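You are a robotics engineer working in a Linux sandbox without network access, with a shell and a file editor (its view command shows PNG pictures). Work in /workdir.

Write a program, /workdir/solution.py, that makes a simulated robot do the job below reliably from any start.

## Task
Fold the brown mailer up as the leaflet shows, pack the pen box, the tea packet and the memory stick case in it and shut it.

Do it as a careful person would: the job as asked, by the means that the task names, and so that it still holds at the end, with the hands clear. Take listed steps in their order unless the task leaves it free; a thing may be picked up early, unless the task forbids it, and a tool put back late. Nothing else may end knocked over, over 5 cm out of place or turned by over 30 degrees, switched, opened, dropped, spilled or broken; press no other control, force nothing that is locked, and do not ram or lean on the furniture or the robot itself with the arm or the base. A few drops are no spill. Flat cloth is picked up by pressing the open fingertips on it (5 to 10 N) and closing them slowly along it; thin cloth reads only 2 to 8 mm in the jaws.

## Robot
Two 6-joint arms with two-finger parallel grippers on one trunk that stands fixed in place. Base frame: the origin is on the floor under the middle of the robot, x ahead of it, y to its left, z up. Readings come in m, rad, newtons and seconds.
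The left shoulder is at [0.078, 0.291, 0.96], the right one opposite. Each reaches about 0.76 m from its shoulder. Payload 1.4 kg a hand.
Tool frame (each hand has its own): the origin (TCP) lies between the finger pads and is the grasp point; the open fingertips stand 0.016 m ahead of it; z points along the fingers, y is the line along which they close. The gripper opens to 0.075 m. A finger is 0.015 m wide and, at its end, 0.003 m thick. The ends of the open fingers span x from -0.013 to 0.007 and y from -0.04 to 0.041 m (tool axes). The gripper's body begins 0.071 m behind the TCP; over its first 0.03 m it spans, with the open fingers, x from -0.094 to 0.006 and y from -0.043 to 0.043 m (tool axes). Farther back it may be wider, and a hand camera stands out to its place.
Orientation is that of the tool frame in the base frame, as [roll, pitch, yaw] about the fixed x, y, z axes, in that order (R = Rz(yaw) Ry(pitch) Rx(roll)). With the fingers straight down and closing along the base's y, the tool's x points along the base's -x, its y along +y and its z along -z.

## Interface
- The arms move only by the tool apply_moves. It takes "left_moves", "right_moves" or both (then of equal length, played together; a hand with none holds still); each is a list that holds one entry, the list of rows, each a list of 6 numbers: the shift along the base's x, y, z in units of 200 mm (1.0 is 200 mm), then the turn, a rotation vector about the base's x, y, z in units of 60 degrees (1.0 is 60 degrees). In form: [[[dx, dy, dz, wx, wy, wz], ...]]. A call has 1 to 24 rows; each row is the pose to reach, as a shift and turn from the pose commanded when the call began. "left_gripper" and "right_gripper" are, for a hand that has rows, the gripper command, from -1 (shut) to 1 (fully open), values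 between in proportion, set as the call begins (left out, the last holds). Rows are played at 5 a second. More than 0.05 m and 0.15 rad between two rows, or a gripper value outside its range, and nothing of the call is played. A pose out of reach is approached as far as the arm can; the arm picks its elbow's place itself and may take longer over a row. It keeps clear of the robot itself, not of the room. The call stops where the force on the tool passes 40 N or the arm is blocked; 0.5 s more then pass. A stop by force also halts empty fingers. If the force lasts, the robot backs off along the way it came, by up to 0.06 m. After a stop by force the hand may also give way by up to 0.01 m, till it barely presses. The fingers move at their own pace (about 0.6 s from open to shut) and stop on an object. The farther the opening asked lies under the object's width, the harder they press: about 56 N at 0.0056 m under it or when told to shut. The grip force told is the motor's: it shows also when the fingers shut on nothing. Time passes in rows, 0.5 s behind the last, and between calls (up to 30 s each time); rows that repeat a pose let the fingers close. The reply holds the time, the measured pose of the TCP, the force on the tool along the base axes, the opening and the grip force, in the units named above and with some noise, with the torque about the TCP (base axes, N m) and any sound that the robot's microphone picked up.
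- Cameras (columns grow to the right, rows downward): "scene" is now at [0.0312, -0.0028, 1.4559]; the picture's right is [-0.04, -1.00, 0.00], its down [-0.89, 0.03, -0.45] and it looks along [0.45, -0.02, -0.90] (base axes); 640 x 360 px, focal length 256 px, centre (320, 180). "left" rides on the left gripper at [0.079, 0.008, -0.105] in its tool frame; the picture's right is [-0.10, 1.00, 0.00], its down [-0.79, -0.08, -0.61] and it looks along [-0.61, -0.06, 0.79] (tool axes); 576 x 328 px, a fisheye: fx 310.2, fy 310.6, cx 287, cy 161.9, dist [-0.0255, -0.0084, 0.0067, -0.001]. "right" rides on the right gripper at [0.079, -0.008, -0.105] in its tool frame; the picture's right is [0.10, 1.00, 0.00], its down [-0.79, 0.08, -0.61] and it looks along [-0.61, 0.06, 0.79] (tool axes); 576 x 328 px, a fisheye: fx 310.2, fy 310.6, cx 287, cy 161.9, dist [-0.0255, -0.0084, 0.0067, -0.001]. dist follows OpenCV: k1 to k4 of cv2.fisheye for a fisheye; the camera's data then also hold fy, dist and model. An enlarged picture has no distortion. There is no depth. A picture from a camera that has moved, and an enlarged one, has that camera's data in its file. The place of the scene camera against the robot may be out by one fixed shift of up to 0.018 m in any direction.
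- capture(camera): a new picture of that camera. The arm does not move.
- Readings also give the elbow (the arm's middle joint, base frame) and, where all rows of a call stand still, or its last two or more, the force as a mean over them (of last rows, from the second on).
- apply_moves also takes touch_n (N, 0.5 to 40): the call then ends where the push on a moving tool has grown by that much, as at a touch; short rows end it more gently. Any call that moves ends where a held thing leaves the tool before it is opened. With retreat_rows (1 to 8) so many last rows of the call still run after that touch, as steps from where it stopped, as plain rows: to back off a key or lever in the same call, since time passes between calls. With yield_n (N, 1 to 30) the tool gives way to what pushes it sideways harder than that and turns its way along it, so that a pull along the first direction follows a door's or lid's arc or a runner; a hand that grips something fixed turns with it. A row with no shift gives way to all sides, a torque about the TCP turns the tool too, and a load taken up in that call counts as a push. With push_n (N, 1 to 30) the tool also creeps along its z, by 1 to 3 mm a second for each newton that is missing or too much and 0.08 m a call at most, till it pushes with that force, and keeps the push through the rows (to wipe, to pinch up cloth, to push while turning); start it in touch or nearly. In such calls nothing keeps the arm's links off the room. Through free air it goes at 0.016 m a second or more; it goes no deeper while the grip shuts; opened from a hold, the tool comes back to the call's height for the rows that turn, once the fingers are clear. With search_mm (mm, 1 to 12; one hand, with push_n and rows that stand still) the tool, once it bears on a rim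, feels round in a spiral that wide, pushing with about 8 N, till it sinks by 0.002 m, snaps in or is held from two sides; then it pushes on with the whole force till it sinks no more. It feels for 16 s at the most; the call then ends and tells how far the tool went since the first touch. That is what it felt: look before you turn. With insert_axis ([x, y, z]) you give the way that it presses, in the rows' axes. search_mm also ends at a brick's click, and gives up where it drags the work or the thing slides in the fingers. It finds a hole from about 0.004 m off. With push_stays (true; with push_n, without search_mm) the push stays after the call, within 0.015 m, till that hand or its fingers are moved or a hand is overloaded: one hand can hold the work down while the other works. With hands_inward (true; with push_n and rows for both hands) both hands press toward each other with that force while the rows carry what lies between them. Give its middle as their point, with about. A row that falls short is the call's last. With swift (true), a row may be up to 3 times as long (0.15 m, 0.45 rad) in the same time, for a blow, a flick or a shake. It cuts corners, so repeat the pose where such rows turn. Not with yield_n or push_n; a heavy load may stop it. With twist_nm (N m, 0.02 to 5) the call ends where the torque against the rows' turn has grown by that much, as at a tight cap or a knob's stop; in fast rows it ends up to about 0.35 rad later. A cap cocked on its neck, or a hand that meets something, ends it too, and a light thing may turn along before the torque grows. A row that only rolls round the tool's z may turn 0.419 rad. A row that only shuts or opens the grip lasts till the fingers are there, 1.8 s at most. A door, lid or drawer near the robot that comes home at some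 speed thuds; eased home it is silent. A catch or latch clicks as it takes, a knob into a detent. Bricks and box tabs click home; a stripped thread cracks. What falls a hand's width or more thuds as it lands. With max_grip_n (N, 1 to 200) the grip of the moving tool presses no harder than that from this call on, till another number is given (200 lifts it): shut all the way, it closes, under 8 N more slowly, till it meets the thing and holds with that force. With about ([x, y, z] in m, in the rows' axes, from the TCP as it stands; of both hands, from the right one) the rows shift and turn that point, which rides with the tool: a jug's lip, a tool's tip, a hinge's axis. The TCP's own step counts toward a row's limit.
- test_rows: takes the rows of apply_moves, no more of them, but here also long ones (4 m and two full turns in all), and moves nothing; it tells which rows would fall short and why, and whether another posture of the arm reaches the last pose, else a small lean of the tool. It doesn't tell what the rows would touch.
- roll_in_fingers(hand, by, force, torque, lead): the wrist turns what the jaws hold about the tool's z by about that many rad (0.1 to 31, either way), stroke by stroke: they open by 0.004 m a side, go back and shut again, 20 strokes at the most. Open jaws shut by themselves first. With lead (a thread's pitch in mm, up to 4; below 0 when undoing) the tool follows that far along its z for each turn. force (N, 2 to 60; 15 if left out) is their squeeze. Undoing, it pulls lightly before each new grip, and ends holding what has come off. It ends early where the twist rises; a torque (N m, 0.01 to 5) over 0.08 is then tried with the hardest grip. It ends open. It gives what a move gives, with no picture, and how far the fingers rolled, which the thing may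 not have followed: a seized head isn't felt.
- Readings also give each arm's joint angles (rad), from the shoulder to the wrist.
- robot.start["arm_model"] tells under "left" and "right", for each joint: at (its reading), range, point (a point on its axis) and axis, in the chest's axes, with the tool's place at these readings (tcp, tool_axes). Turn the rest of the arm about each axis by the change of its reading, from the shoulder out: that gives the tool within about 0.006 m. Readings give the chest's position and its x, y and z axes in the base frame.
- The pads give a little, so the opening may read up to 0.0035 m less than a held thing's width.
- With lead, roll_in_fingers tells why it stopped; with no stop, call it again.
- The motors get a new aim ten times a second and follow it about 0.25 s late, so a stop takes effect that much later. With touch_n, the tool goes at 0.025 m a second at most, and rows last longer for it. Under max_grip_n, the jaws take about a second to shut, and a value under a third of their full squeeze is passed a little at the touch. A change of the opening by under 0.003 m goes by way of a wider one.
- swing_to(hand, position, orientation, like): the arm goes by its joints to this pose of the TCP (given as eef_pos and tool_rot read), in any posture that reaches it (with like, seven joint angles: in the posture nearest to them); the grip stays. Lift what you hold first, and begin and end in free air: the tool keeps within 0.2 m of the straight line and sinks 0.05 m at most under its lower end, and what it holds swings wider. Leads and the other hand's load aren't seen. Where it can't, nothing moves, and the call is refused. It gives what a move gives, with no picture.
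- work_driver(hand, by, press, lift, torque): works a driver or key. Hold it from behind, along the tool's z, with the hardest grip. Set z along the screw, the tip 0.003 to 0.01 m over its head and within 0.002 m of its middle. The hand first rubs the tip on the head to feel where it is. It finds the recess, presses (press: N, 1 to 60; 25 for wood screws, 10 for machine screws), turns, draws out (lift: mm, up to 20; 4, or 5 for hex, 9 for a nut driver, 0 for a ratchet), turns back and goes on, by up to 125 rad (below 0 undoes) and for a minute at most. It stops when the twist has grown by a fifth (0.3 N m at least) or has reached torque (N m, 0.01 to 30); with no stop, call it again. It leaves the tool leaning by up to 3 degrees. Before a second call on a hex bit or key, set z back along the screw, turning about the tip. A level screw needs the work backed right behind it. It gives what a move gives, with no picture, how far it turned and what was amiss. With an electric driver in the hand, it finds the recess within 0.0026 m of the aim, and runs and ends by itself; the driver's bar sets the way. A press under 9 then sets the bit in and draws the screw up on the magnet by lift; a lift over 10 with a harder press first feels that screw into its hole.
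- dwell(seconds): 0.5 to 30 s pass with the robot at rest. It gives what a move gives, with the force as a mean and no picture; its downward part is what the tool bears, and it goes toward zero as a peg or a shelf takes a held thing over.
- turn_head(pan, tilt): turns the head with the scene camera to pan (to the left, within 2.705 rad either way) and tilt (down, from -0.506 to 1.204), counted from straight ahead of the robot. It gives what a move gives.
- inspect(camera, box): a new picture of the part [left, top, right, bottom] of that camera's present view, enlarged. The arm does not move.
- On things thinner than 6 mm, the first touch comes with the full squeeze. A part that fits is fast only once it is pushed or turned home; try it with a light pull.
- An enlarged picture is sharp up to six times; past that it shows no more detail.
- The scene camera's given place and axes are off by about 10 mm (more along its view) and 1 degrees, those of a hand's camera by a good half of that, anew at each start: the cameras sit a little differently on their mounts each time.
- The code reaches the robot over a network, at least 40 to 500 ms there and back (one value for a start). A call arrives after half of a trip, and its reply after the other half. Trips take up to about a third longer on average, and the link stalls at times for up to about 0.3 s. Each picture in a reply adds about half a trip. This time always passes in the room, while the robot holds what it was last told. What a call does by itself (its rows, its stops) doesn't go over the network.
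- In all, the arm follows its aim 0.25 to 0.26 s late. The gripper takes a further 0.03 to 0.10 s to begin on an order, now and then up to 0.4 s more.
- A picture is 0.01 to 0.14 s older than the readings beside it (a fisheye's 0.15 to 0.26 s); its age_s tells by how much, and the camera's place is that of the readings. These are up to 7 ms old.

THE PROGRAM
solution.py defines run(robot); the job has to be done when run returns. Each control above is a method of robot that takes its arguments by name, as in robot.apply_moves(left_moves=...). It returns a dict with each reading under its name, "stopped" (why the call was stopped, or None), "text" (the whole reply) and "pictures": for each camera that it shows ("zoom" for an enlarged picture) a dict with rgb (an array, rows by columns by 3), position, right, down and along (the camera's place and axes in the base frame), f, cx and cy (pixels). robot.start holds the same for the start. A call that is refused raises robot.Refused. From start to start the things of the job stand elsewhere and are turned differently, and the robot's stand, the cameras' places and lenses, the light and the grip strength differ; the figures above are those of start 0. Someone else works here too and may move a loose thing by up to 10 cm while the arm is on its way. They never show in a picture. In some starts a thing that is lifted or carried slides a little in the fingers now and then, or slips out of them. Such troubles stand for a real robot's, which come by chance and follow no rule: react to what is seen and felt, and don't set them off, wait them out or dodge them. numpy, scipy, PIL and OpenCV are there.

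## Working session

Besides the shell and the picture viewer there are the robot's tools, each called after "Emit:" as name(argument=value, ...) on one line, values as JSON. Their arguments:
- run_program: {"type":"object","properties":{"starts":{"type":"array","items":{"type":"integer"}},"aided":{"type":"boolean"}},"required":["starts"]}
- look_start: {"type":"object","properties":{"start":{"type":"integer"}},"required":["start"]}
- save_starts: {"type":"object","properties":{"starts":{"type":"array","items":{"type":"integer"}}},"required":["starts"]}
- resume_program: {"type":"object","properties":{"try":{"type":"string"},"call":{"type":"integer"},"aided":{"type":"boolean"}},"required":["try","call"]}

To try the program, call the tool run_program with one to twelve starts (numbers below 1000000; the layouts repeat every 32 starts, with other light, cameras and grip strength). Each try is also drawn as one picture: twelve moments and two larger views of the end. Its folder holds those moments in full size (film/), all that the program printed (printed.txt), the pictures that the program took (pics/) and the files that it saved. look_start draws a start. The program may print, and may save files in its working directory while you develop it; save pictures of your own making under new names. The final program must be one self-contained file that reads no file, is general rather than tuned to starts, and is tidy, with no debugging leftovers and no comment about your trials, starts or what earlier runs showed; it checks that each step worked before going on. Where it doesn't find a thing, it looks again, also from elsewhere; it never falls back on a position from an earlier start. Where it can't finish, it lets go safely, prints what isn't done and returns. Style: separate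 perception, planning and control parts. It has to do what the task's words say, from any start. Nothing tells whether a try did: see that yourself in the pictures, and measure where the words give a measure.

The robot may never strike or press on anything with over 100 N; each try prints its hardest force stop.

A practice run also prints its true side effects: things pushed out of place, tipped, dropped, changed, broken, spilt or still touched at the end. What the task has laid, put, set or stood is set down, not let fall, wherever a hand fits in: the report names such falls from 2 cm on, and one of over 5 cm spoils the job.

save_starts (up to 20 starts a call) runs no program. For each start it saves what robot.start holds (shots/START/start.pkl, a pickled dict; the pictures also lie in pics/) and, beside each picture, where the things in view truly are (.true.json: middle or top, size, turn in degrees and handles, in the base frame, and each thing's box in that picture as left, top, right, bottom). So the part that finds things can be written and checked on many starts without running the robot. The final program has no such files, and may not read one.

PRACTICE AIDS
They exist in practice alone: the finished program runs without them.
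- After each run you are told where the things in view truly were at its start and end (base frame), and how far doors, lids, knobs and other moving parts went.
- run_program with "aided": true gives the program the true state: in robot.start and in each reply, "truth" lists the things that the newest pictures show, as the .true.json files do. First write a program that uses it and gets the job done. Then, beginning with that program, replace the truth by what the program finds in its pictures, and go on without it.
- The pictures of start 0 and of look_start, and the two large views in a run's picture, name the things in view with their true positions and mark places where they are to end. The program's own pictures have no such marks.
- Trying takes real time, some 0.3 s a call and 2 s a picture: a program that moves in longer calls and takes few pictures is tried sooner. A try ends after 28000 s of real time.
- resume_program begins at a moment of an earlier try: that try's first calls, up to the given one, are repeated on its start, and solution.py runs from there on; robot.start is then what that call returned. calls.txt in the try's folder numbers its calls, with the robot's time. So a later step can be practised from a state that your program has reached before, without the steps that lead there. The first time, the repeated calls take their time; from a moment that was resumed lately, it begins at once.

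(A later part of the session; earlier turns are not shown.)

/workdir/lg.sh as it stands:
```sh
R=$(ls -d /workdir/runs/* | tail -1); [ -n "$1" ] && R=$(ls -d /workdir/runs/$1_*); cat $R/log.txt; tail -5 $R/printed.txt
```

Emit:
resume_program(try="060_start22", call=316, aided=true)

```text
start 22: the program ran to its end; ended at 663 s after 34 calls; force stops 0; side effects: none; picture: runs/061_start22/film.png
truly, at the start (base frame, m): brown mailer middle [0.396, 0.133, 0.741], turned -107.0 degrees; pen box middle [0.31, -0.288, 0.748], turned -104.0 degrees; brown mailer inside top [0.4, 0.132, 0.743], turned -107.0 degrees; tea packet middle [0.443, -0.337, 0.748], turned -108.0 degrees; memory stick case middle [0.604, -0.339, 0.748], turned 14.0 degrees; brown mailer right front ear middle [0.277, 0.048, 0.741], turned to -0.0 degrees (shut 90.0, open 0.0); brown mailer right outer wall middle [0.357, 0.008, 0.741], turned to -0.0 degrees (shut 90.0, open 0.0); brown mailer right wall top middle [0.346, -0.029, 0.741], turned to 0.0 degrees (shut 90.0, open 0.0); brown mailer right inner wall middle [0.334, -0.066, 0.741], turned to 0.0 degrees (shut 90.0, open 0.0); brown mailer front wall middle [0.311, 0.16, 0.741], turned to 0.0 degrees (shut 90.0, open 0.0); brown mailer right back ear middle [0.446, -0.004, 0.741], turned to 0.0 degrees (shut 90.0, open 0.0); brown mailer back wall middle [0.482, 0.107, 0.741], turned to -0.0 degrees (shut 90.0, open 0.0); brown mailer left front ear middle [0.346, 0.271, 0.741], turned to -0.0 degrees (shut 90.0, open 0.0); brown mailer right lid wing middle [0.532, -0.025, 0.741], turned to 0.0 degrees (shut 90.0, open 0.0); brown mailer left outer wall middle [0.435, 0.259, 0.741], turned to -0.0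 degrees (shut 90.0, open 0.0); brown mailer lid middle [0.566, 0.081, 0.741], turned to -0.0 degrees (shut 90.0, open 0.0)
truly, at the end (base frame, m): brown mailer middle [0.438, 0.041, 0.741], turned -84.0 degrees; pen box middle [0.343, -0.359, 0.748], turned -98.0 degrees; tea packet middle [0.426, 0.035, 0.751], turned -84.0 degrees; memory stick case middle [0.471, 0.039, 0.759], turned 96.0 degrees; red t-shirt middle [0.48, 0.578, 0.77]; brown mailer left wall top middle [0.429, 0.133, 0.813], turned to 86.3 degrees (shut 90.0, open 0.0); brown mailer left front ear middle [0.395, 0.13, 0.778], turned to 89.4 degrees (shut 90.0, open 0.0); brown mailer left lid wing middle [0.434, 0.126, 0.807], turned to 88.7 degrees (shut 90.0, open 0.0); brown mailer left outer wall middle [0.429, 0.137, 0.777], turned to 89.6 degrees (shut 90.0, open 0.0); brown mailer left inner wall middle [0.429, 0.13, 0.778], turned to 93.1 degrees (shut 90.0, open 0.0); brown mailer left back ear middle [0.463, 0.137, 0.778], turned to 89.4 degrees (shut 90.0, open 0.0); brown mailer tuck flap middle [0.372, 0.034, 0.847], turned to 29.8 degrees (shut 90.0, open 0.0); brown mailer right front ear middle [0.413, -0.055, 0.778], turned to 89.4 degrees (shut 90.0, open 0.0); brown mailer right wall top middle [0.447, -0.051, 0.813], turned to 88.9 degrees (shut 90.0, open 0.0); brown mailer front wall middle [0.38, 0.035, 0.776], turned to 83.6 degrees (shut 90.0, open 0.0); brown mailer lid middle [0.451, 0.042, 0.832], turned to 74.3 degrees (shut 90.0, open 0.0)
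truly, parts that move: brown mailer right front ear turns from 90 (shut) to 0 (open) degrees: -0 at the start, -0 to 95 on the way, 89.4 at the end; brown mailer right outer wall turns from 90 (shut) to 0 (open) degrees: -0 at the start, -0 to 90.4 on the way, 89.5 at the end; brown mailer right wall top turns from 90 (shut) to 0 (open) degrees: 0 at the start, 0 to 90.3 on the way, 88.9 at the end; brown mailer right inner wall turns from 90 (shut) to 0 (open) degrees: 0 at the start, 0 to 107.4 on the way, 90.5 at the end; brown mailer front wall turns from 90 (shut) to 0 (open) degrees: 0 at the start, 0 to 91.7 on the way, 83.6 at the end; brown mailer right back ear turns from 90 (shut) to 0 (open) degrees: 0 at the start, 0 to 93.2 on the way, 89.4 at the end; brown mailer back wall turns from 90 (shut) to 0 (open) degrees: -0 at the start, -0 to 88.3 on the way, 83.5 at the end; brown mailer left front ear turns from 90 (shut) to 0 (open) degrees: -0 at the start, -0 to 95.1 on the way, 89.4 at the end
```

```bash
cd /workdir && sh lg.sh
```

```text
== shut(job)
 320  Rfe=89.4 Row=89.5 Rwt=89.0 Riw=90.4 FW=83.6 Rbe=89.4 BW=83.4 Lfe=89.4 Rw=87.2 Low=89.5 lid=37.4 Liw=93.0 Lwt=86.4 Lbe=89.4 Lw=87.3 tuck flap=34.1 @ [426, 39, 741] -88.0 
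 321  r [  1.5 -61.9 127.5] F [ 0.1 -0.5 -0.5] w 61.9
 322  Rw=88.6 lid=65.9 Lw=88.6 tuck flap=44.3 @ [426, 39, 741] -88.0 
 323  r [  3.2 -56.4 121.2] F [-1.   3.5 -2.6] w 62.0
 324  tuck flap=56.4 @ [426, 39, 741] -87.0 
 325  r [  3.5 -49.6 111.7] F [-2.   5.7 -4. ] w 62.5
 326  lid=67.8 tuck flap=73.1 @ [428, 39, 741] -87.0 
 327  r [  4.5 -46.9 102.7] F [-1.7  5.7 -3.5] w 62.5
 328  lid=71.3 tuck flap=77.5 @ [430, 38, 741] -86.0 
 329  r [ -4.  -40.9  83.1] F [ -6.3   9.1 -17. ] w 62.0
 330  lid=83.8 tuck flap=55.2 @ [449, 46, 741] -87.0 
 331  r [  4.3 -58.8  82.4] F [ 0.   0.1 -0.6] w 61.9
 332  tuck flap=45.5 @ [441, 42, 741] -84.0 
 333  r [  3.5 -68.   92.6] F [-0.1 -0.6 -0.5] w 75.0
 334  lid=79.2 tuck flap=41.7 @ [441, 42, 741] -84.0 
 338  lid=66.1 @ [439, 41, 741] -84.0 
 342  r [  0.9 -17.2  81.7] F [-0.7  0.1 -7.6] w 0.0
 343  Rw=89.1 lid=93.4 Lw=89.1 tuck flap=15.2 @ [439, 41, 741] -84.0 
 346  lid=74.3 tuck flap=29.8 @ [438, 41, 741] -84.0 
 350 all Rfe=89.4 Row=89.5 Rwt=88.9 Riw=90.5 FW=83.6 Rbe=89.4 BW=83.5 Lfe=89.4 Rw=88.7 Low=89.6 lid=74.3 Liw=93.1 Lwt=86.3 Lbe=89.4 Lw=88.7 tuck flap=29.8 @ [438, 41, 741] -84.0 
   state 350
```

```bash
cd /workdir && ls && wc -l src/*.py && cat src/a_math.py src/b_arm.py src/c_model.py
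```

```text
build.py
dev
dry.py
lg.sh
mont.py
pics
runs
shots
solution.py
src
start0
v
   98 src/a_math.py
  161 src/b_arm.py
   62 src/c_model.py
  349 src/m_steps.py
  156 src/n_end.py
   59 src/x_dev.py
   77 src/y_try.py
  962 total
"""Folds the roll-end mailer, packs three things in it and shuts it.

Lengths are in mm and angles in degrees, except where the robot is spoken to.
The mailer's frame lies on the table under the middle of its base: x to the
robot's right, y toward the lid, z up.
"""
import math
from collections import namedtuple

import cv2
import numpy as np
from scipy.optimize import least_squares
from scipy.spatial.transform import Rotation

LEFT, RIGHT = -1, 1
HANDS = {LEFT: "left", RIGHT: "right"}


class Failed(Exception):
    """A step of the job could not be done."""


# ---------------------------------------------------------------- geometry

def vec(*values):
    return np.array(values, float)


def unit(v):
    return np.asarray(v, float) / np.linalg.norm(v)


def sin(angle):
    return np.sin(np.radians(angle))


def cos(angle):
    return np.cos(np.radians(angle))


def wrap(angle, period=360.0):
    return (angle + period / 2) % period - period / 2


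def turn(rotation_vector):
    return Rotation.from_rotvec(np.radians(rotation_vector)).as_matrix()


def turn_of(matrix):
    return np.degrees(Rotation.from_matrix(matrix).as_rotvec())


def rx(angle):
    return turn([angle, 0, 0])


def ry(angle):
    return turn([0, angle, 0])


def rz(angle):
    return turn([0, 0, angle])


def span(first, last, step):
    """Even steps from just after first to last."""
    return np.linspace(first, last, int(math.ceil(abs(last - first) / step - 1e-9)) + 1)[1:]


class Pose(namedtuple("Pose", "p R")):
    """A place and axes."""

    def __matmul__(self, other):
        return Pose(self.p + self.R @ other.p, self.R @ other.R)

    def inverse(self):
        return Pose(-self.R.T @ self.p, self.R.T)

    def of(self, points):
        return np.asarray(points, float) @ self.R.T + self.p

    def local(self, points):
        return (np.asarray(points, float) - self.p) @ self.R

    def shifted(self, by):
        return Pose(self.p + by, self.R)

    def toward(self, other, part):
        return Pose(self.p + (other.p - self.p) * part, turn(turn_of(other.R @ self.R.T) * part) @ self.R)

    @property
    def yaw(self):
        return math.degrees(math.atan2(self.R[1, 0], self.R[0, 0]))


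SAME = Pose(np.zeros(3), np.eye(3))
UP = vec(0, 0, 1)


# ---------------------------------------------------------------- the arms

DOWN = np.diag([-1.0, 1.0, -1.0])
TIP = vec(0, 0, 16)
JOINT_LOW = vec(-2.583, -1.536, 0.035, -1.536, 0.035, -2.059)
JOINT_HIGH = vec(3.019, 2.059, 3.054, 1.536, 3.107, 2.059)
JOINT_STIFFNESS = vec(72, 72, 72, 12, 12, 10) * 1000
UPPER_ARM, FOREARM, FOREARM_BEND = 264.0, math.hypot(245, 60), math.atan2(60, 245)


def joints_for(hand, pose):
    """The joint angles (rad) of a tool pose, and how far they are from their limits."""
    wrist = pose.of([-44, 0, -166.4]) - vec(60, -300 * hand, 960)
    heading = math.atan2(wrist[1], wrist[0])
    ahead = vec(math.cos(heading), math.sin(heading), 0)
    aside = vec(-ahead[1], ahead[0], 0)
    fingers = pose.R[:, 2]
    pitch = math.atan2(-fingers[2], fingers @ ahead)
    out = wrist @ ahead - 20 - 74 * math.cos(pitch)
    height = wrist[2] + 74 * math.sin(pitch)
    spare = UPPER_ARM + FOREARM - math.hypot(out, height)
    reach = float(np.clip(math.hypot(out, height), 50, UPPER_ARM + FOREARM - 1))
    slope = math.atan2(height, out)
    upper = slope + math.acos((UPPER_ARM ** 2 + reach ** 2 - FOREARM ** 2) / (2 * UPPER_ARM * reach))
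    fore = FOREARM_BEND - slope + math.acos((FOREARM ** 2 + reach ** 2 - UPPER_ARM ** 2) / (2 * FOREARM * reach))
    cross_axis = np.cross(aside, ahead * math.cos(pitch) - UP * math.sin(pitch))
    roll = math.atan2(np.cross(pose.R[:, 0], cross_axis) @ fingers, cross_axis @ pose.R[:, 0])
    q = vec(heading * hand, math.pi / 2 - upper, fore + upper, pitch - fore,
            math.pi / 2 + math.asin(np.clip(fingers @ aside, -1, 1)), -roll * hand)
    return q, min((q - JOINT_LOW).min(), (JOINT_HIGH - q).min(), spare / 100)


def arm_at(hand, q):
    """The joints' places and axes, and the tool's pose, at these joint angles."""
    y = -300 * hand
    places = [(60, y, 920), (80, y, 960), (80, y, 1224), (325, y, 1284), (325, y, 1210), (325, y, 1210)]
    axes = [(0, 0, hand), (0, 1, 0), (0, 1, 0), (0, 1, 0), (1, 0, 0), (0, 0, -hand)]
    moved, joints = SAME, []
    for place, axis, angle in zip(places, axes, np.degrees(q) - [0, 0, 90, 90, 90, 0]):
        joints.append((moved.of(place), moved.R @ axis))
        swing = turn(vec(*axis) * angle)
        moved = moved @ Pose(place - swing @ place, swing)
    places, axes = map(np.array, zip(*joints))
    return places, axes, moved @ Pose(vec(281, y, 1043.6), DOWN)


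def pushing(hand, pose, force, tip=TIP):
    """The command that makes the soft arm rest at this pose while its tip exerts this force."""
    q, _ = joints_for(hand, pose)
    places, axes, free = arm_at(hand, q)
    bent = arm_at(hand, q + np.cross(axes, free.of(tip) - places) @ force / JOINT_STIFFNESS)[2]
    return Pose(pose.p + bent.p - free.p, bent.R @ free.R.T @ pose.R)


def exerted(hand, command, reached, tip=TIP):
    """The force at the tip that keeps the soft arm this far from its command."""
    q, _ = joints_for(hand, reached)
    places, axes, tool = arm_at(hand, q)
    weight = vec(1, 1, 1, 3, 3, 3)
    levers = np.cross(axes, tool.of(tip) - places) * weight[:, None]
    torques = JOINT_STIFFNESS * (joints_for(hand, command)[0] - q) * weight
    return np.linalg.lstsq(levers, torques, rcond=None)[0]


# ---------------------------------------------------------------- control

class Arms:
    """Moves the two hands along lists of poses and keeps the readings."""

    def __init__(self, robot):
        self.robot = robot
        self.reading = robot.start
        self.clicks = 0
        self.command = {hand: self.pose(hand) for hand in HANDS}

    def pose(self, hand):
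        name = HANDS[hand]
        return Pose(vec(*self.reading[name + "_eef_pos"]) * 1000,
                    Rotation.from_euler("xyz", self.reading[name + "_tool_rot"]).as_matrix())

    def opening(self, hand):
        return self.reading[HANDS[hand] + "_gripper_width"] * 1000

    def force(self, hand, tip=TIP):
        return exerted(hand, self.command[hand], self.pose(hand), tip)

    def rows(self, paths, step, swing):
        rows = {hand: [] for hand in paths}
        now = {hand: self.command[hand] for hand in paths}
        for k in range(max(map(len, paths.values()))):
            goal = {hand: path[min(k, len(path) - 1)] for hand, path in paths.items()}
            count = max(1, *(math.ceil(max(np.linalg.norm(goal[hand].p - now[hand].p) / step,
                                           np.linalg.norm(turn_of(goal[hand].R @ now[hand].R.T)) / swing))
                             for hand in paths))
            for hand in paths:
                rows[hand] += [now[hand].toward(goal[hand], i / count) for i in range(1, count + 1)]
            now = goal
        return rows

    def move(self, paths, step=35, swing=8, jaws=None, wait=0, **options):
        """Plays the paths together; jaws gives openings in mm. Tells whether all was played."""
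        jaws = jaws or {}
        paths = {hand: path if isinstance(path, list) else [path] for hand, path in paths.items()}
        paths.update({hand: [self.command[hand]] for hand in jaws if hand not in paths})
        rows = {hand: poses + poses[-1:] * wait for hand, poses in self.rows(paths, step, swing).items()}
        for hand, opening in jaws.items():
            options[HANDS[hand] + "_gripper"] = float(np.clip(opening / 37.5 - 1, -1, 1))
        for first in range(0, max(map(len, rows.values())), 24):
            for hand, poses in rows.items():
                start = self.command[hand]
                options[HANDS[hand] + "_moves"] = [[
                    [*((pose.p - start.p) / 200).tolist(), *(turn_of(pose.R @ start.R.T) / 60).tolist()]
                    for pose in poses[first:first + 24]]]
            self.reading = self.robot.apply_moves(**options)
            self.clicks += str(self.reading.get("heard", "")).count("click")
            if self.reading["stopped"] or any("out of reach" in key for key in self.reading):
                self.command.update({hand: self.pose(hand) for hand in rows})
                return False
            self.command.update({hand: poses[first:first + 24][-1] for hand, poses in rows.items()})
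        return True

    def jaws(self, hand, opening, **options):
        return self.move({}, jaws={hand: opening}, wait=2, **options)


def held(out=0.0, back=0.0, twist=0.0):
    """Tool axes for the right hand in the mailer's frame: fingers down and closing along x, the hand
    twisted about the vertical, then leaning back toward the robot and out toward +x."""
    return ry(out) @ rx(back) @ rz(twist) @ np.array([[0.0, -1, 0], [-1, 0, 0], [0, 0, -1]])


class Side:
    """One hand at work in the mailer's frame, which is mirrored for the left hand."""

    def __init__(self, arms, hand, frame):
        self.arms, self.hand, self.frame = arms, hand, frame
        self.mirror = vec(hand, 1, 1)

    def aim(self, point, axes, force=None, tip=TIP):
        """The command that puts the tool's point tip at this point, exerting this force."""
        tip = tip * vec(1, self.hand, 1)
        R = self.frame.R @ (self.mirror[:, None] * axes * vec(1, self.hand, 1))
        pose = Pose(self.frame.of(point * self.mirror) - R @ tip, R)
        return pose if force is None else pushing(self.hand, pose, self.frame.R @ (force * self.mirror), tip)

    def place(self, tip=TIP):
        return self.frame.local(self.arms.pose(self.hand).of(tip * vec(1, self.hand, 1))) * self.mirror

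    def axes(self):
        return self.mirror[:, None] * (self.frame.R.T @ self.arms.pose(self.hand).R) * vec(1, self.hand, 1)

    def force(self, tip=TIP):
        return self.arms.force(self.hand, tip * vec(1, self.hand, 1)) @ self.frame.R * self.mirror

    def move(self, path, jaws=None, **options):
        return self.arms.move({self.hand: path}, jaws=None if jaws is None else {self.hand: jaws}, **options)

    def jaws(self, opening, **options):
        return self.arms.jaws(self.hand, opening, **options)



# ---------------------------------------------------------------- the mailer and what goes in it

TABLE = 740.0
CARD = 3.0
Panel = namedtuple("Panel", "parent hinge outward outline")


def cut_blank():
    """The panels of the flat blank, each after the one that it hangs on."""
    def even(*half):
        return [*half, *((-x, y) for x, y in half[::-1])]

    def strip(near, far):
        return [(near[0], -near[1]), (far[0], -far[1]), far, near]

    ear = [(92.5, 57), (142, 57), (142, 106.5), (117, 121.5), (92.5, 122.5)]
    panels = {
        "base": Panel(None, (0, 0), (0, 1), even((95.7, -54), (95.7, 54))),
        "front wall": Panel("base", (0, -54), (0, -1), even((92.7, -124.6), (92.7, -54))),
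        "back wall": Panel("base", (0, 54), (0, 1), even((92.7, 54), (92.7, 124.8))),
        "lid": Panel("back wall", (0, 124.8), (0, 1), even((84.6, 124.8), (84.6, 228.3))),
        "tuck": Panel("lid", (0, 228.3), (0, 1), even((79.2, 228.3), (79.2, 272), (73, 286.5), (58, 292.5)))}
    for hand, name in HANDS.items():
        for part, parent, outline in (
                ("front ear", "front wall", [(x, -y) for x, y in ear]),
                ("back ear", "back wall", ear),
                ("outer wall", "base", strip((95.7, 55.4), (167, 55.4))),
                ("wall top", name + " outer wall", strip((167, 51.3), (173.6, 51.3))),
                ("inner wall", name + " wall top", strip((173.6, 51.3), (242, 48.4))),
                ("wing", "lid", [(84.6, 127.5), (115, 137.5), (130, 151.5), (145.5, 171.2), (145.5, 200.3), (84.6, 222)])):
            panels[f"{name} {part}"] = Panel(parent, (hand * outline[0][0], 0), (hand, 0),
                                             [(hand * x, y) for x, y in outline])
    return panels


PANELS = cut_blank()
FLAT = {name: 0.0 for name, panel in PANELS.items() if panel.parent}


def panel_poses(frame, folds):
    """Where each panel's part of the flat blank has gone, with the creases folded by these angles."""
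    poses = {"base": frame.shifted(CARD / 2 * UP)}
    for name, panel in list(PANELS.items())[1:]:
        hinge = vec(*panel.hinge, 0)
        R = turn(vec(panel.outward[1], -panel.outward[0], 0) * folds[name])
        poses[name] = poses[panel.parent] @ Pose(hinge - R @ hinge, R)
    return poses


def corners(frame, folds):
    poses = panel_poses(frame, folds)
    return np.vstack([poses[name].of([(x, y, 0) for x, y in panel.outline]) for name, panel in PANELS.items()])


def on_table(x, y, yaw):
    return Pose(vec(x, y, TABLE), rz(yaw))


Thing = namedtuple("Thing", "length width height")
THINGS = {"pen box": Thing(148, 42, 16), "tea packet": Thing(90, 52, 16), "memory stick case": Thing(75, 40, 16)}
```

```bash
cd /workdir && cat src/m_steps.py src/n_end.py
```

```text
# ---------------------------------------------------------------- the steps

CORNER = vec(6, 0, 16)
PALM = vec(6, 0, -71)


class Job:
    def __init__(self, robot):
        self.arms = Arms(robot)
        self.frame = None
        self.stand = None
        self.folds = dict(FLAT)

    def side(self, hand):
        return Side(self.arms, hand, self.frame)


def parked(hand):
    return Pose(vec(260, -430 * hand, TABLE + 190), rz(-25 * hand) @ DOWN)


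def rest(job, *hands, height=120):
    """Takes the hands up and out of the camera's way."""
    paths = {}
    for hand in hands:
        here = job.arms.pose(hand)
        paths[hand] = [here.shifted(max(TABLE + height - here.p[2], 0) * UP), parked(hand)]
    job.arms.move(paths, step=45)


def pin(job, hand, x, y, axes, force=20):
    """Presses the blank on the table with shut fingers."""
    side = job.side(hand)
    side.move([side.aim(vec(x, y, 90), axes), side.aim(vec(x, y, 15), axes)], jaws=0)
    side.move(side.aim(vec(x, y, 4), axes, vec(0, 0, -force)), step=10)
    show(side, 'pin')


def unpin(job, hand):
    side = job.side(hand)
    here, axes = side.place(), side.axes()
    side.move([side.aim(here + vec(0, 0, 5), axes), side.aim(here + vec(0, 0, 40), axes)], step=12)


Flap = namedtuple("Flap", "hinge length stiff")
EAR = Flap(92.5, 49.5, 1.6)
WALL = Flap(54.0, 70.6, 3.0)
STRIP = Flap(95.7, 146.3, 0.9)


def radial(angle):
    return vec(cos(angle), 0, sin(angle)), vec(-sin(angle), 0, cos(angle))


def lift_edge(side, flap, y, axes, push, angle, follow):
    """Creases a flat flap by friction on its cut edge. Returns where its hinge was felt."""
    def aim(point, force=None, tilt=0):
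        return side.aim(point, ry(-tilt) @ axes, force, CORNER)

    edge = flap.hinge + flap.length
    side.move([aim(vec(edge + 12, y, 70)), aim(vec(edge + 12, y, 10))], jaws=0)
    side.move(aim(vec(edge + 12, y, 0), vec(0, 0, -3)), step=8)
    table = side.place(CORNER)[2]
    side.move(aim(vec(edge - 1, y, table), vec(-push - 0.6, 0, -2)), step=6)
    touch = side.place(CORNER)
    show(side, 'edge %.1f' % table, CORNER)
    hinge = touch - vec(flap.length, 0, 0)
    path = []
    for a in np.linspace(0, angle, 9):
        along, across = radial(a)
        force = -push * along + flap.stiff * np.interp(a, [0, 13], [0, 1]) * across
        path.append(aim(hinge + flap.length * along, force, follow * a))
    side.move(path, step=6)
    top = side.place(CORNER)
    show(side, 'lifted', CORNER)
    side.move([aim(top + vec(6, 0, 4), None, follow * angle), aim(vec(edge + 12, y, top[2] + 5))], step=12)
    return hinge + vec(0.5 * push - 2, 0, 1.5)


def swing(side, flap, hinge, axes, lean, angles, depth=12):
    """The path on which a finger that leans outward carries a flap round from below."""
    path = []
    for a in angles:
        along, across = radial(a)
        point = hinge + flap.length * along - 3.5 * across - depth * radial(max(100 - lean, a))[0]
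        force = flap.stiff * (np.interp(a, [15, 50, 160], [0.3, 1.1, 1.7]) * across - np.interp(a, [30, 70], [1, 0]) * along)
        path.append(side.aim(point, axes, force))
    return path


def slip_under(side, flap, hinge, axes, reach):
    side.move([side.aim(hinge + vec(flap.length + 16, 0, 25), axes),
               side.aim(hinge + vec(flap.length + 12, 0, 0), axes, vec(0, 0, -1.5)),
               side.aim(hinge + vec(flap.length - reach, 0, 0), axes, vec(-1.5, 0, -1))], step=8)


def fold_back_ear(job, hand, attempt):
    side = job.side(hand)
    pin(job, -hand, 25, 15, held(out=28))
    hinge = vec(EAR.hinge, 85, 1.5)
    if job.folds[HANDS[hand] + " back ear"] < 11:
        lean, follow = ((0, 0), (0, 0.25), (-5, 0), (5, 0.4), (-9, 0))[attempt % 5]
        hinge = lift_edge(side, EAR, 85, held(out=lean - 8, back=12, twist=-14), 5, 50, follow)
    truth(job, HANDS[hand], say='pried')
    axes = held(out=40)
    slip_under(side, EAR, hinge, axes, 10)
    path = swing(side, EAR, hinge, axes, 40, span(15, 168, 10))
    side.move(path, step=8, wait=5)
    show(side, 'peak')
    truth(job, HANDS[hand])
    side.move(path[-2:6:-1] + [side.aim(hinge + vec(25, 0, 70), axes)], step=12)
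    rest(job, hand)
    unpin(job, -hand)
    rest(job, -hand)


def front_side(job):
    return Side(job.arms, RIGHT, job.frame @ Pose(np.zeros(3), rz(-90)))


def about(pose, frame, point, rotation):
    """The pose turned about a point, both turn and point given in the frame."""
    centre, R = frame.of(point), frame.R @ rotation @ frame.R.T
    return Pose(centre + R @ (pose.p - centre), R @ pose.R)


def pinch(side, spot, axes, opening=45, back_off=60, **options):
    side.move([side.aim(spot - back_off * axes[:, 2], axes), side.aim(spot, axes)], jaws=opening, step=25)
    side.jaws(0, **options)
    show(side, 'pinched')


def crease_front_wall(job):
    """Holds the front wall on the table and tips the rest of the blank up by an ear."""
    side = job.side(LEFT)
    pin(job, RIGHT, 45, -82, held(out=30, back=-5, twist=70))
    pinch(side, vec(92.5, 78, 22), held(out=5, back=6), back_off=45, max_grip_n=200)
    start = job.arms.command[LEFT]
    path = [about(start, job.frame, vec(0, -54, 0), rx(a)) for a in span(0, 55, 6)]
    side.move(path, step=14, wait=2)
    show(side); truth(job)
    side.move(path[:3:-1], step=14)
    unpin(job, RIGHT)
    side.move(path[3::-1] + [start], step=14)
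    let_go(job, LEFT)
    rest(job, *HANDS)


def raise_front_wall(job):
    side = front_side(job)
    pin(job, LEFT, 20, 30, held(out=31, back=5), 22)
    axes = held(10, -22, 178)
    hinge = vec(WALL.hinge, 30, 1.5)
    side.move([side.aim(hinge + vec(85, 0, 60), axes), side.aim(hinge + vec(80, 0, 5), axes)], jaws=0, step=20)
    path = []
    for a in span(10, 130, 10):
        along, across = radial(a)
        force = np.interp(a, [20, 35, 130], [0.5, 3.3, 4.5]) * across - np.interp(a, [45, 90], [5, 0]) * along
        path.append(side.aim(hinge + WALL.length * along - 3.5 * across - 15 * radial(max(90, a))[0], axes, force))
    side.move(path, step=9)
    for a, force in ((145, 12), (155, 17), (163, 18)):
        along, across = radial(a)
        side.move(side.aim(hinge + 57 * along - 3 * across, axes, force * across), step=8, wait=2)
    show(side); truth(job, 'right')
    side.move(path[:4:-1] + [side.aim(hinge + vec(50, 0, 85), axes)], step=14)
    unpin(job, LEFT)
    rest(job, *HANDS)


def pinch_front_wall(job, hand):
    """Takes the front wall between the jaws, sets the mailer straight by it and presses it on the table."""
    axes = held(out=35, twist=90)
    pinch(job.side(hand), vec(48, -54, 42), axes, back_off=75, max_grip_n=200)
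    grip = job.frame.inverse() @ job.arms.pose(hand)
    job.frame = job.stand
    pose = job.frame @ grip
    job.arms.move({hand: [pose.shifted(2 * UP), bearing(job, hand, pose, 12, vec(20 * hand, -54, 0))]}, step=12, swing=4)
    look(job)


def let_go(job, hand, opening=30, back_off=60):
    side = job.side(hand)
    here, axes = side.place(), side.axes()
    side.move(side.aim(here, axes), step=10)
    side.jaws(opening)
    side.move(side.aim(here - back_off * axes[:, 2], axes), step=20)


def fold_front_ear(job, hand):
    pinch_front_wall(job, -hand)
    side = job.side(hand)

    def aim(angle, force=0, lift=0):
        along, across = vec(cos(angle), sin(angle), 0), vec(-sin(angle), cos(angle), 0)
        axes = held(out=np.interp(angle, [60, 150], [5, 22]), twist=np.clip(angle - 90, -55, 80))
        return side.aim(vec(92.5, -54, 42 + lift) + 33 * along - 4 * across, axes, force * across)

    side.move([aim(-100, 0, 50), aim(-100)], jaws=0, step=25)
    side.move([aim(a, np.interp(a, [-60, 0, 150, 175], [0, 2.5, 3.5, 8])) for a in span(-100, 175, 12)], step=10)
    show(side); truth(job, HANDS[hand])
    side.move([aim(a) for a in span(175, 75, 20)] + [aim(75, 0, 50)], step=14)
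    rest(job, hand)
    let_go(job, -hand)
    rest(job, -hand)


INNER_TIP = vec(0, 39, 16)


def strip_end(outer, bend):
    """Where a side strip ends when its outer wall stands at one angle and the rest is bent by another."""
    return (vec(95.7, 0, 1.5) + 71.3 * radial(outer)[0] + 6.6 * radial(outer + bend / 2)[0]
            + 68.4 * radial(outer + bend)[0])


def behind_strip(outer, bend, lean, depth=18):
    """Where a fingertip goes to carry the strip's end, and the way it pushes."""
    along, across = radial(outer + bend)
    return strip_end(outer, bend) - 3.5 * across - depth * radial(max(100 - lean, outer + bend))[0], across


def crease_strip(job, hand):
    """Lifts the mailer by its pinched front wall, slips a finger under a side strip and bends that up."""
    side, holder = job.side(hand), job.side(-hand)
    holding, level = job.arms.command[-hand], job.arms.pose(-hand)
    axes = held(out=44, back=18)
    job.arms.move({-hand: [level, level.shifted(42 * UP)],
                   hand: [side.aim(vec(265, 0, 90), axes), side.aim(vec(262, 0, 12), axes)]}, jaws={hand: 0}, step=25)
    truth(job)
    side.move([side.aim(vec(226, 0, 10), axes), side.aim(vec(222, 0, 6), axes)], step=8)
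    holder.move([level, holding], step=10)
    path = []
    for outer in span(0, 92, 8):
        bend = np.interp(outer, [0, 25, 90], [0, 22, 32])
        point, across = behind_strip(outer, bend, 44)
        path.append(side.aim(point, axes, np.interp(outer, [0, 20, 80, 92], [0.5, 1.2, 1.5, 2.5]) * across
                             - np.interp(outer, [20, 45], [1.5, 0]) * radial(outer)[0]))
    side.move(path, step=12, wait=2)
    show(side); truth(job)
    side.move(path[:4:-1] + [side.aim(vec(235, 0, 95), axes), side.aim(vec(235, 0, 170), axes)], step=20)
    rest(job, hand)


def bearing(job, hand, pose, force, point):
    """The command with which a hand that holds the mailer presses it down at a point."""
    return pushing(hand, pose, -force * UP, pose.local(job.frame.of(point)))


def hold_back_wall_up(job):
    """Swings the back wall up by its left ear, in strokes with a new grip each, and keeps it there."""
    side, hinge = job.side(LEFT), vec(92.5, 54, 1.5)
    pin(job, RIGHT, 30, -5, held(out=14, back=22), 14)
    angle = 0
    for goal in (58, 84, 92):
        pinch(side, hinge + rx(angle) @ vec(0, 38, 18), held(out=3, back=-2), opening=30, back_off=45, max_grip_n=200)
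        start = job.arms.command[LEFT]

        def stroke(first, last):
            return [about(start, job.frame, hinge, rx(a - angle)) for a in span(first, last, 6)]

        side.move(stroke(angle, goal), step=12, wait=1)
        show(side); truth(job)
        if goal < 90:
            slack = 0.5 * (goal - 15)
            side.move(stroke(goal, slack), step=14)
            let_go(job, LEFT, 30, 35)
            angle = slack
    job.arms.move({LEFT: bearing(job, LEFT, job.arms.pose(LEFT), 14, vec(-35, 37, 0))}, step=10)
    unpin(job, RIGHT)
    rest(job, RIGHT)
    job.folds["back wall"] = 88
    look(job)
    for _ in range(3):
        error = 88 - job.folds["back wall"]
        if error < 1.5:
            return
        if error > 15:
            break
        job.arms.move({LEFT: about(job.arms.command[LEFT], job.frame, vec(0, 54, 0), rx(error))}, step=10)
        look(job)
    raise Failed("the back wall is not up")


def roll(job, hand):
    """Stands a side wall up, rolls its inner wall over the ears and squeezes the tabs home."""
    side = job.side(hand)

    def aim(outer, bend, lean, opening, force=2.0):
        point, across = behind_strip(outer, bend, lean)
        return side.aim(point, held(out=lean, back=30), force * across, vec(0, opening / 2 + 1.5, 16))

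    first = aim(38, 5, 15, 75, 0)
    side.move([first.shifted(70 * UP), first], jaws=75, step=30)
    side.move([aim(a, np.interp(a, [45, 90], [8, 30]), 15, 75, np.interp(a, [45, 70], [0, 1.5])) for a in span(38, 90, 9)], step=12)
    truth(job)
    for opening, bends, leans in ((75, (30, 80), (15, 20)), (62, (80, 115), (20, 10)), (46, (115, 145), (10, 4)),
                                  (28, (145, 165), (4, 0))):
        side.move([aim(90, b, np.interp(b, bends, leans), opening) for b in span(*bends, 9)], jaws=opening, step=9)

    def palm(height, press=0):
        return side.aim(vec(92.4, -28, height), held(back=38), vec(0, 0, -press), PALM)

    before = job.arms.clicks
    side.move(palm(90), step=10)
    side.jaws(0, max_grip_n=200)
    side.jaws(0, max_grip_n=4)
    side.move(palm(78, 2), step=3)
    for press, opening in ((12, 0), (12, 13), (12, 0), (20, 0), (20, 13), (20, 0), (28, 0)):
        side.move(palm(78, press), jaws=opening, step=10, wait=4)
        show(side, 'press %d %d' % (press, opening), tip=PALM); truth(job, HANDS[hand])
        if job.arms.clicks >= before + 2:
            break
    side.move(palm(76, 16), step=10, wait=1)
    side.move(side.aim(side.place(), side.axes()), step=10)
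    side.move(palm(92), jaws=26, step=10, max_grip_n=200)
    side.move(palm(165).shifted(job.frame.R @ vec(0, -25, 0)), step=20)
    truth(job, HANDS[hand])
    rest(job, hand)


def reaching(hand, point):
    """Tool axes, in the base frame, with which a hand reaches a point on the table most easily."""
    away = point[:2] - vec(60, -300 * hand)
    lean = np.interp(np.linalg.norm(away), [380, 630], [0, 42])
    return rz(math.degrees(math.atan2(away[1], away[0]))) @ ry(-lean) @ DOWN


def slide(job, goal, press=7):
    """Drags the flat blank to the goal under two fingertips."""
    spots = {LEFT: vec(-150, 0, 3), RIGHT: vec(195, 0, 3)}

    def aim(hand, frame, lift=0, force=None):
        point = frame.of(spots[hand]) + lift * UP
        R = reaching(hand, point)
        pose = Pose(point - R @ TIP, R)
        return pose if force is None else pushing(hand, pose, force)

    start = job.frame
    job.arms.move({hand: [aim(hand, start, 100), aim(hand, start, 15)] for hand in HANDS}, jaws={LEFT: 0, RIGHT: 0})
    job.arms.move({hand: aim(hand, start, 0, -press * UP) for hand in HANDS}, step=8)
    paths = {}
    for hand in HANDS:
        way = goal.of(spots[hand]) - start.of(spots[hand])
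        force = press * (0.5 * way / max(np.linalg.norm(way), 4) - UP)
        paths[hand] = [aim(hand, start.toward(goal, part), 0, force) for part in np.linspace(0, 1, 5)]
    job.arms.move(paths, step=15)
    for hand in HANDS: show(Side(job.arms, hand, goal))
    job.arms.move({hand: [aim(hand, goal, 0, -press * UP), aim(hand, goal, 60)] for hand in HANDS}, step=15)


def pack(job, item, width, level):
    arms = job.arms
    goal = job.frame @ Pose(vec(0, -2, 3 + 16 * level), np.eye(3))
    best = None
    for lean in (0, 10, 20, 30, -10, -20, -30):
        for flip in (0, 180):
            for turned in (0, 180):
                R = rz(flip) @ ry(lean) @ DOWN
                grip = Pose(vec(0, 0, 2 + 7 * sin(abs(lean))) - R @ TIP, R)
                take, put = item @ grip, goal @ Pose(np.zeros(3), rz(turned)) @ grip
                margin = min(joints_for(RIGHT, pose.shifted(h * UP))[1] for pose in (take, put) for h in (0, 100))
                score = min(margin, 0.3) - abs(lean) / 300 - (put.R[:, 2] @ job.frame.R[:, 0] > 0.1) * 0.2
                if best is None or score > best[0]:
                    best = score, take, put
    _, take, put = best
    log('pack', best[0])
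    arms.move({RIGHT: [take.shifted(110 * UP), take.shifted(25 * UP)]}, jaws={RIGHT: 75})
    arms.move({RIGHT: take}, step=12)
    arms.jaws(RIGHT, 0, max_grip_n=25)
    show(job.side(RIGHT), 'taken')
    height = (job.frame.p[2] + 110 - put.p[2]) * UP
    way_in = [put.shifted(height + job.frame.R @ vec(x, y, 0)) for x, y in ((260, -15), (0, -15), (0, 0))]
    arms.move({RIGHT: [take.shifted(110 * UP)] + way_in}, step=30)
    arms.move({RIGHT: [put.shifted(10 * UP), pushing(RIGHT, put, -2 * UP)]}, step=12, wait=1)
    show(job.side(RIGHT), 'put')
    arms.jaws(RIGHT, width + 8)
    arms.move({RIGHT: put.shifted(height)}, step=20)
    arms.move({RIGHT: way_in[1::-1]})


def lid_at(angle, wall=83):
    return Pose(vec(0, 54, 1.5) + rx(wall) @ vec(0, 70.8, 0), rx(angle))


def wing_at(lid, angle):
    return lid @ Pose(vec(84.6, 0, 0), rz(-angle))


def tuck_at(lid, angle):
    return lid @ Pose(vec(0, 0, 103.4), rx(angle))


def both(job, aim, stations, jaws=None, **options):
    paths = {hand: [aim(job.side(hand), *station) for station in stations] for hand in HANDS}
    job.arms.move(paths, jaws=None if jaws is None else {hand: jaws for hand in HANDS}, **options)


def by_wing(job, side, lid, angle, press=0, slid=0, pull=0, back_off=0):
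    """The command for a hand that has a wing between its jaws, with the tray slid back and pressed on the table."""
    axes = held(out=48, twist=90)
    frame = lid_at(lid).shifted(vec(0, slid, 0))
    wing = wing_at(frame, angle)
    pose = side.aim(wing.of(vec(46, 0, 57) - back_off * axes[:, 2]), wing.R @ axes)
    hinge = job.frame.of((frame.p + vec(80, 0, 0)) * side.mirror)
    return pushing(side.hand, pose, job.frame.R @ vec(0, -pull, -press), pose.local(hinge))


def take_wing(job, hand):
    side = job.side(hand)
    side.move([by_wing(job, side, -5, 0, back_off=50), by_wing(job, side, -5, 0)], jaws=45, step=25)
    side.jaws(0, max_grip_n=200)
    show(side)


def crease_tuck(job, peak=76):
    """Pinches the tuck flap and tips it forward while the other hand holds the lid by a wing."""
    holder, side = job.side(LEFT), job.side(RIGHT)
    holder.move(by_wing(job, holder, -5, 0, 3, pull=1))
    axes = held(out=48, twist=90)

    def aim(angle, back_off=0):
        tuck = tuck_at(lid_at(-5), angle)
        return side.aim(tuck.of(vec(42, 0, 42) - back_off * axes[:, 2]), tuck.R @ axes)

    side.move([aim(12, 50), aim(12)], jaws=65, step=25)
    side.jaws(0, max_grip_n=200)
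    side.move([aim(a) for a in span(12, peak, 8)], wait=1)
    show(side); truth(job)
    side.move([aim(a) for a in span(peak, 33, 8)])
    side.jaws(30)
    side.move(aim(33, 55), step=20)
    truth(job)


def wings_in(job, peak=66, lid_end=28):
    """Creases the lid, turns both wings square and lets the lid down till the side walls hold them."""
    def aim(*station):
        return by_wing(job, *station)

    both(job, aim, [(t, 0, 2, np.interp(t, [5, peak], [0, 80])) for t in span(-5, peak, 7)], wait=1)
    truth(job)
    both(job, aim, [(t, 0, 3, np.interp(t, [6, 40, peak], [35, 65, 80]), np.interp(t, [10, 40], [1.5, 0])) for t in span(peak, 6, 7)])
    truth(job)
    both(job, aim, [(6, a, 3, 35 - a / 4, 1.8) for a in span(0, 95, 8)], wait=1)
    truth(job)
    both(job, aim, [(t, 95, 3, 11, np.interp(t, [12, lid_end], [1.8, 0])) for t in span(6, lid_end, 6)], step=10)
    truth(job)
    both(job, aim, [(lid_end, 91, 0, 11)], jaws=12, wait=2)
    truth(job)
    both(job, aim, [(lid_end, 91, 0, 11, 0, 28)], step=15)
    job.arms.move({hand: job.side(hand).aim(vec(165, -20, 150), held(out=20, back=30, twist=30)) for hand in HANDS}, step=20)
    rest(job, *HANDS)


def tuck_in(job):
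    """Swings the tuck flap behind the front wall with one finger and takes the lid down with the other,
    while the second hand backs the box up."""
    stop, guide = job.side(LEFT), job.side(RIGHT)
    opening, reach = 62, 52
    lid, tuck = job.folds["lid"] + job.folds["back wall"] - 90, job.folds["tuck"]

    def steer(lid, angle, tilt, force, lift=0):
        point = tuck_at(lid_at(lid), angle).of(vec(0, np.interp(angle, [50, 100], [6, 2.5]) + lift, reach))
        return guide.aim(point, rx(tilt) @ held(out=28, twist=90), vec(0, *force), vec(0, opening / 2 + 1, 16))

    def back_up(force=0, aside=0, behind=0, lift=0):
        return stop.aim(vec(aside - 10, 70 + behind, 56 + lift), held(out=50, back=-4, twist=90), vec(0, -force, 0))

    def follow(*stations):
        job.arms.move({LEFT: [back_up(max(station[3][0] - 1, 0)) for station in stations],
                       RIGHT: [steer(*station) for station in stations]}, step=7)
        show(guide, tip=vec(0, opening / 2 + 1, 16)); truth(job)

    stop.move([back_up(0, 170, 0, 70), back_up(0, 100, 20, 50), back_up(0, 0, 15), back_up()], jaws=0, step=25)
    over = steer(lid, tuck, 14, (0, 0), 30)
    guide.move([over.shifted(job.frame.R @ vec(130, 0, 0)), over, steer(lid, tuck, 14, (0, 0), 8)], jaws=opening, step=25)
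    truth(job)
    follow((lid + 2, tuck, 14, (0, -0.5)), (47, 43, 22, (0.5, -1)), (52, 55, 30, (1.2, -1.3)))
    follow((50, 66, 33, (2.5, -1.5)), (46, 76, 33, (3.2, -1.5)))
    follow((44, 86, 32, (3.2, -1.5)), (43, 96, 30, (3.2, -1)))
    follow((43, 108, 20, (3.2, -1)))
    follow((52, 108, 14, (2, -4)), (60, 108, 22, (1.5, -4.5)), (68, 108, 30, (1.5, -4.5)))
    rear, axes = guide.place(vec(0, -opening / 2, 16)), guide.axes()
    for tilt, opening in ((-13, opening), (-22, 75)):
        job.arms.move({LEFT: back_up(), RIGHT: guide.aim(rear, rx(tilt) @ axes, vec(0, 0, -3), vec(0, -opening / 2, 16))},
                      jaws={RIGHT: opening}, step=8, swing=5)
        show(guide, tip=vec(0, opening / 2 + 1, 16)); truth(job)
    guide.move(guide.aim(guide.place() + vec(25, -10, 70), guide.axes()), step=15)
    stop.move([back_up(0, 0, 15), back_up(0, 100, 20, 60)], step=20)
    rest(job, *HANDS, height=150)


def press_lid(job, start=64):
    side = job.side(RIGHT)

    def press(lid, force=0, lift=0):
        frame = lid_at(lid)
        return side.aim(frame.of(vec(0, 4 + lift, 84)), held(out=15, back=10, twist=60), -force * UP)

    side.move([press(start, 0, 55), press(start, 0, 15)], jaws=0, step=20)
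    side.move([press(t, np.interp(t, [start, 80, 90], [3, 4, 6])) for t in span(start, 90, 5)], step=6, wait=3)
    show(side); truth(job)
    side.move([press(90, 0, 5), press(90, 0, 60)], step=10)
    rest(job, RIGHT)
```

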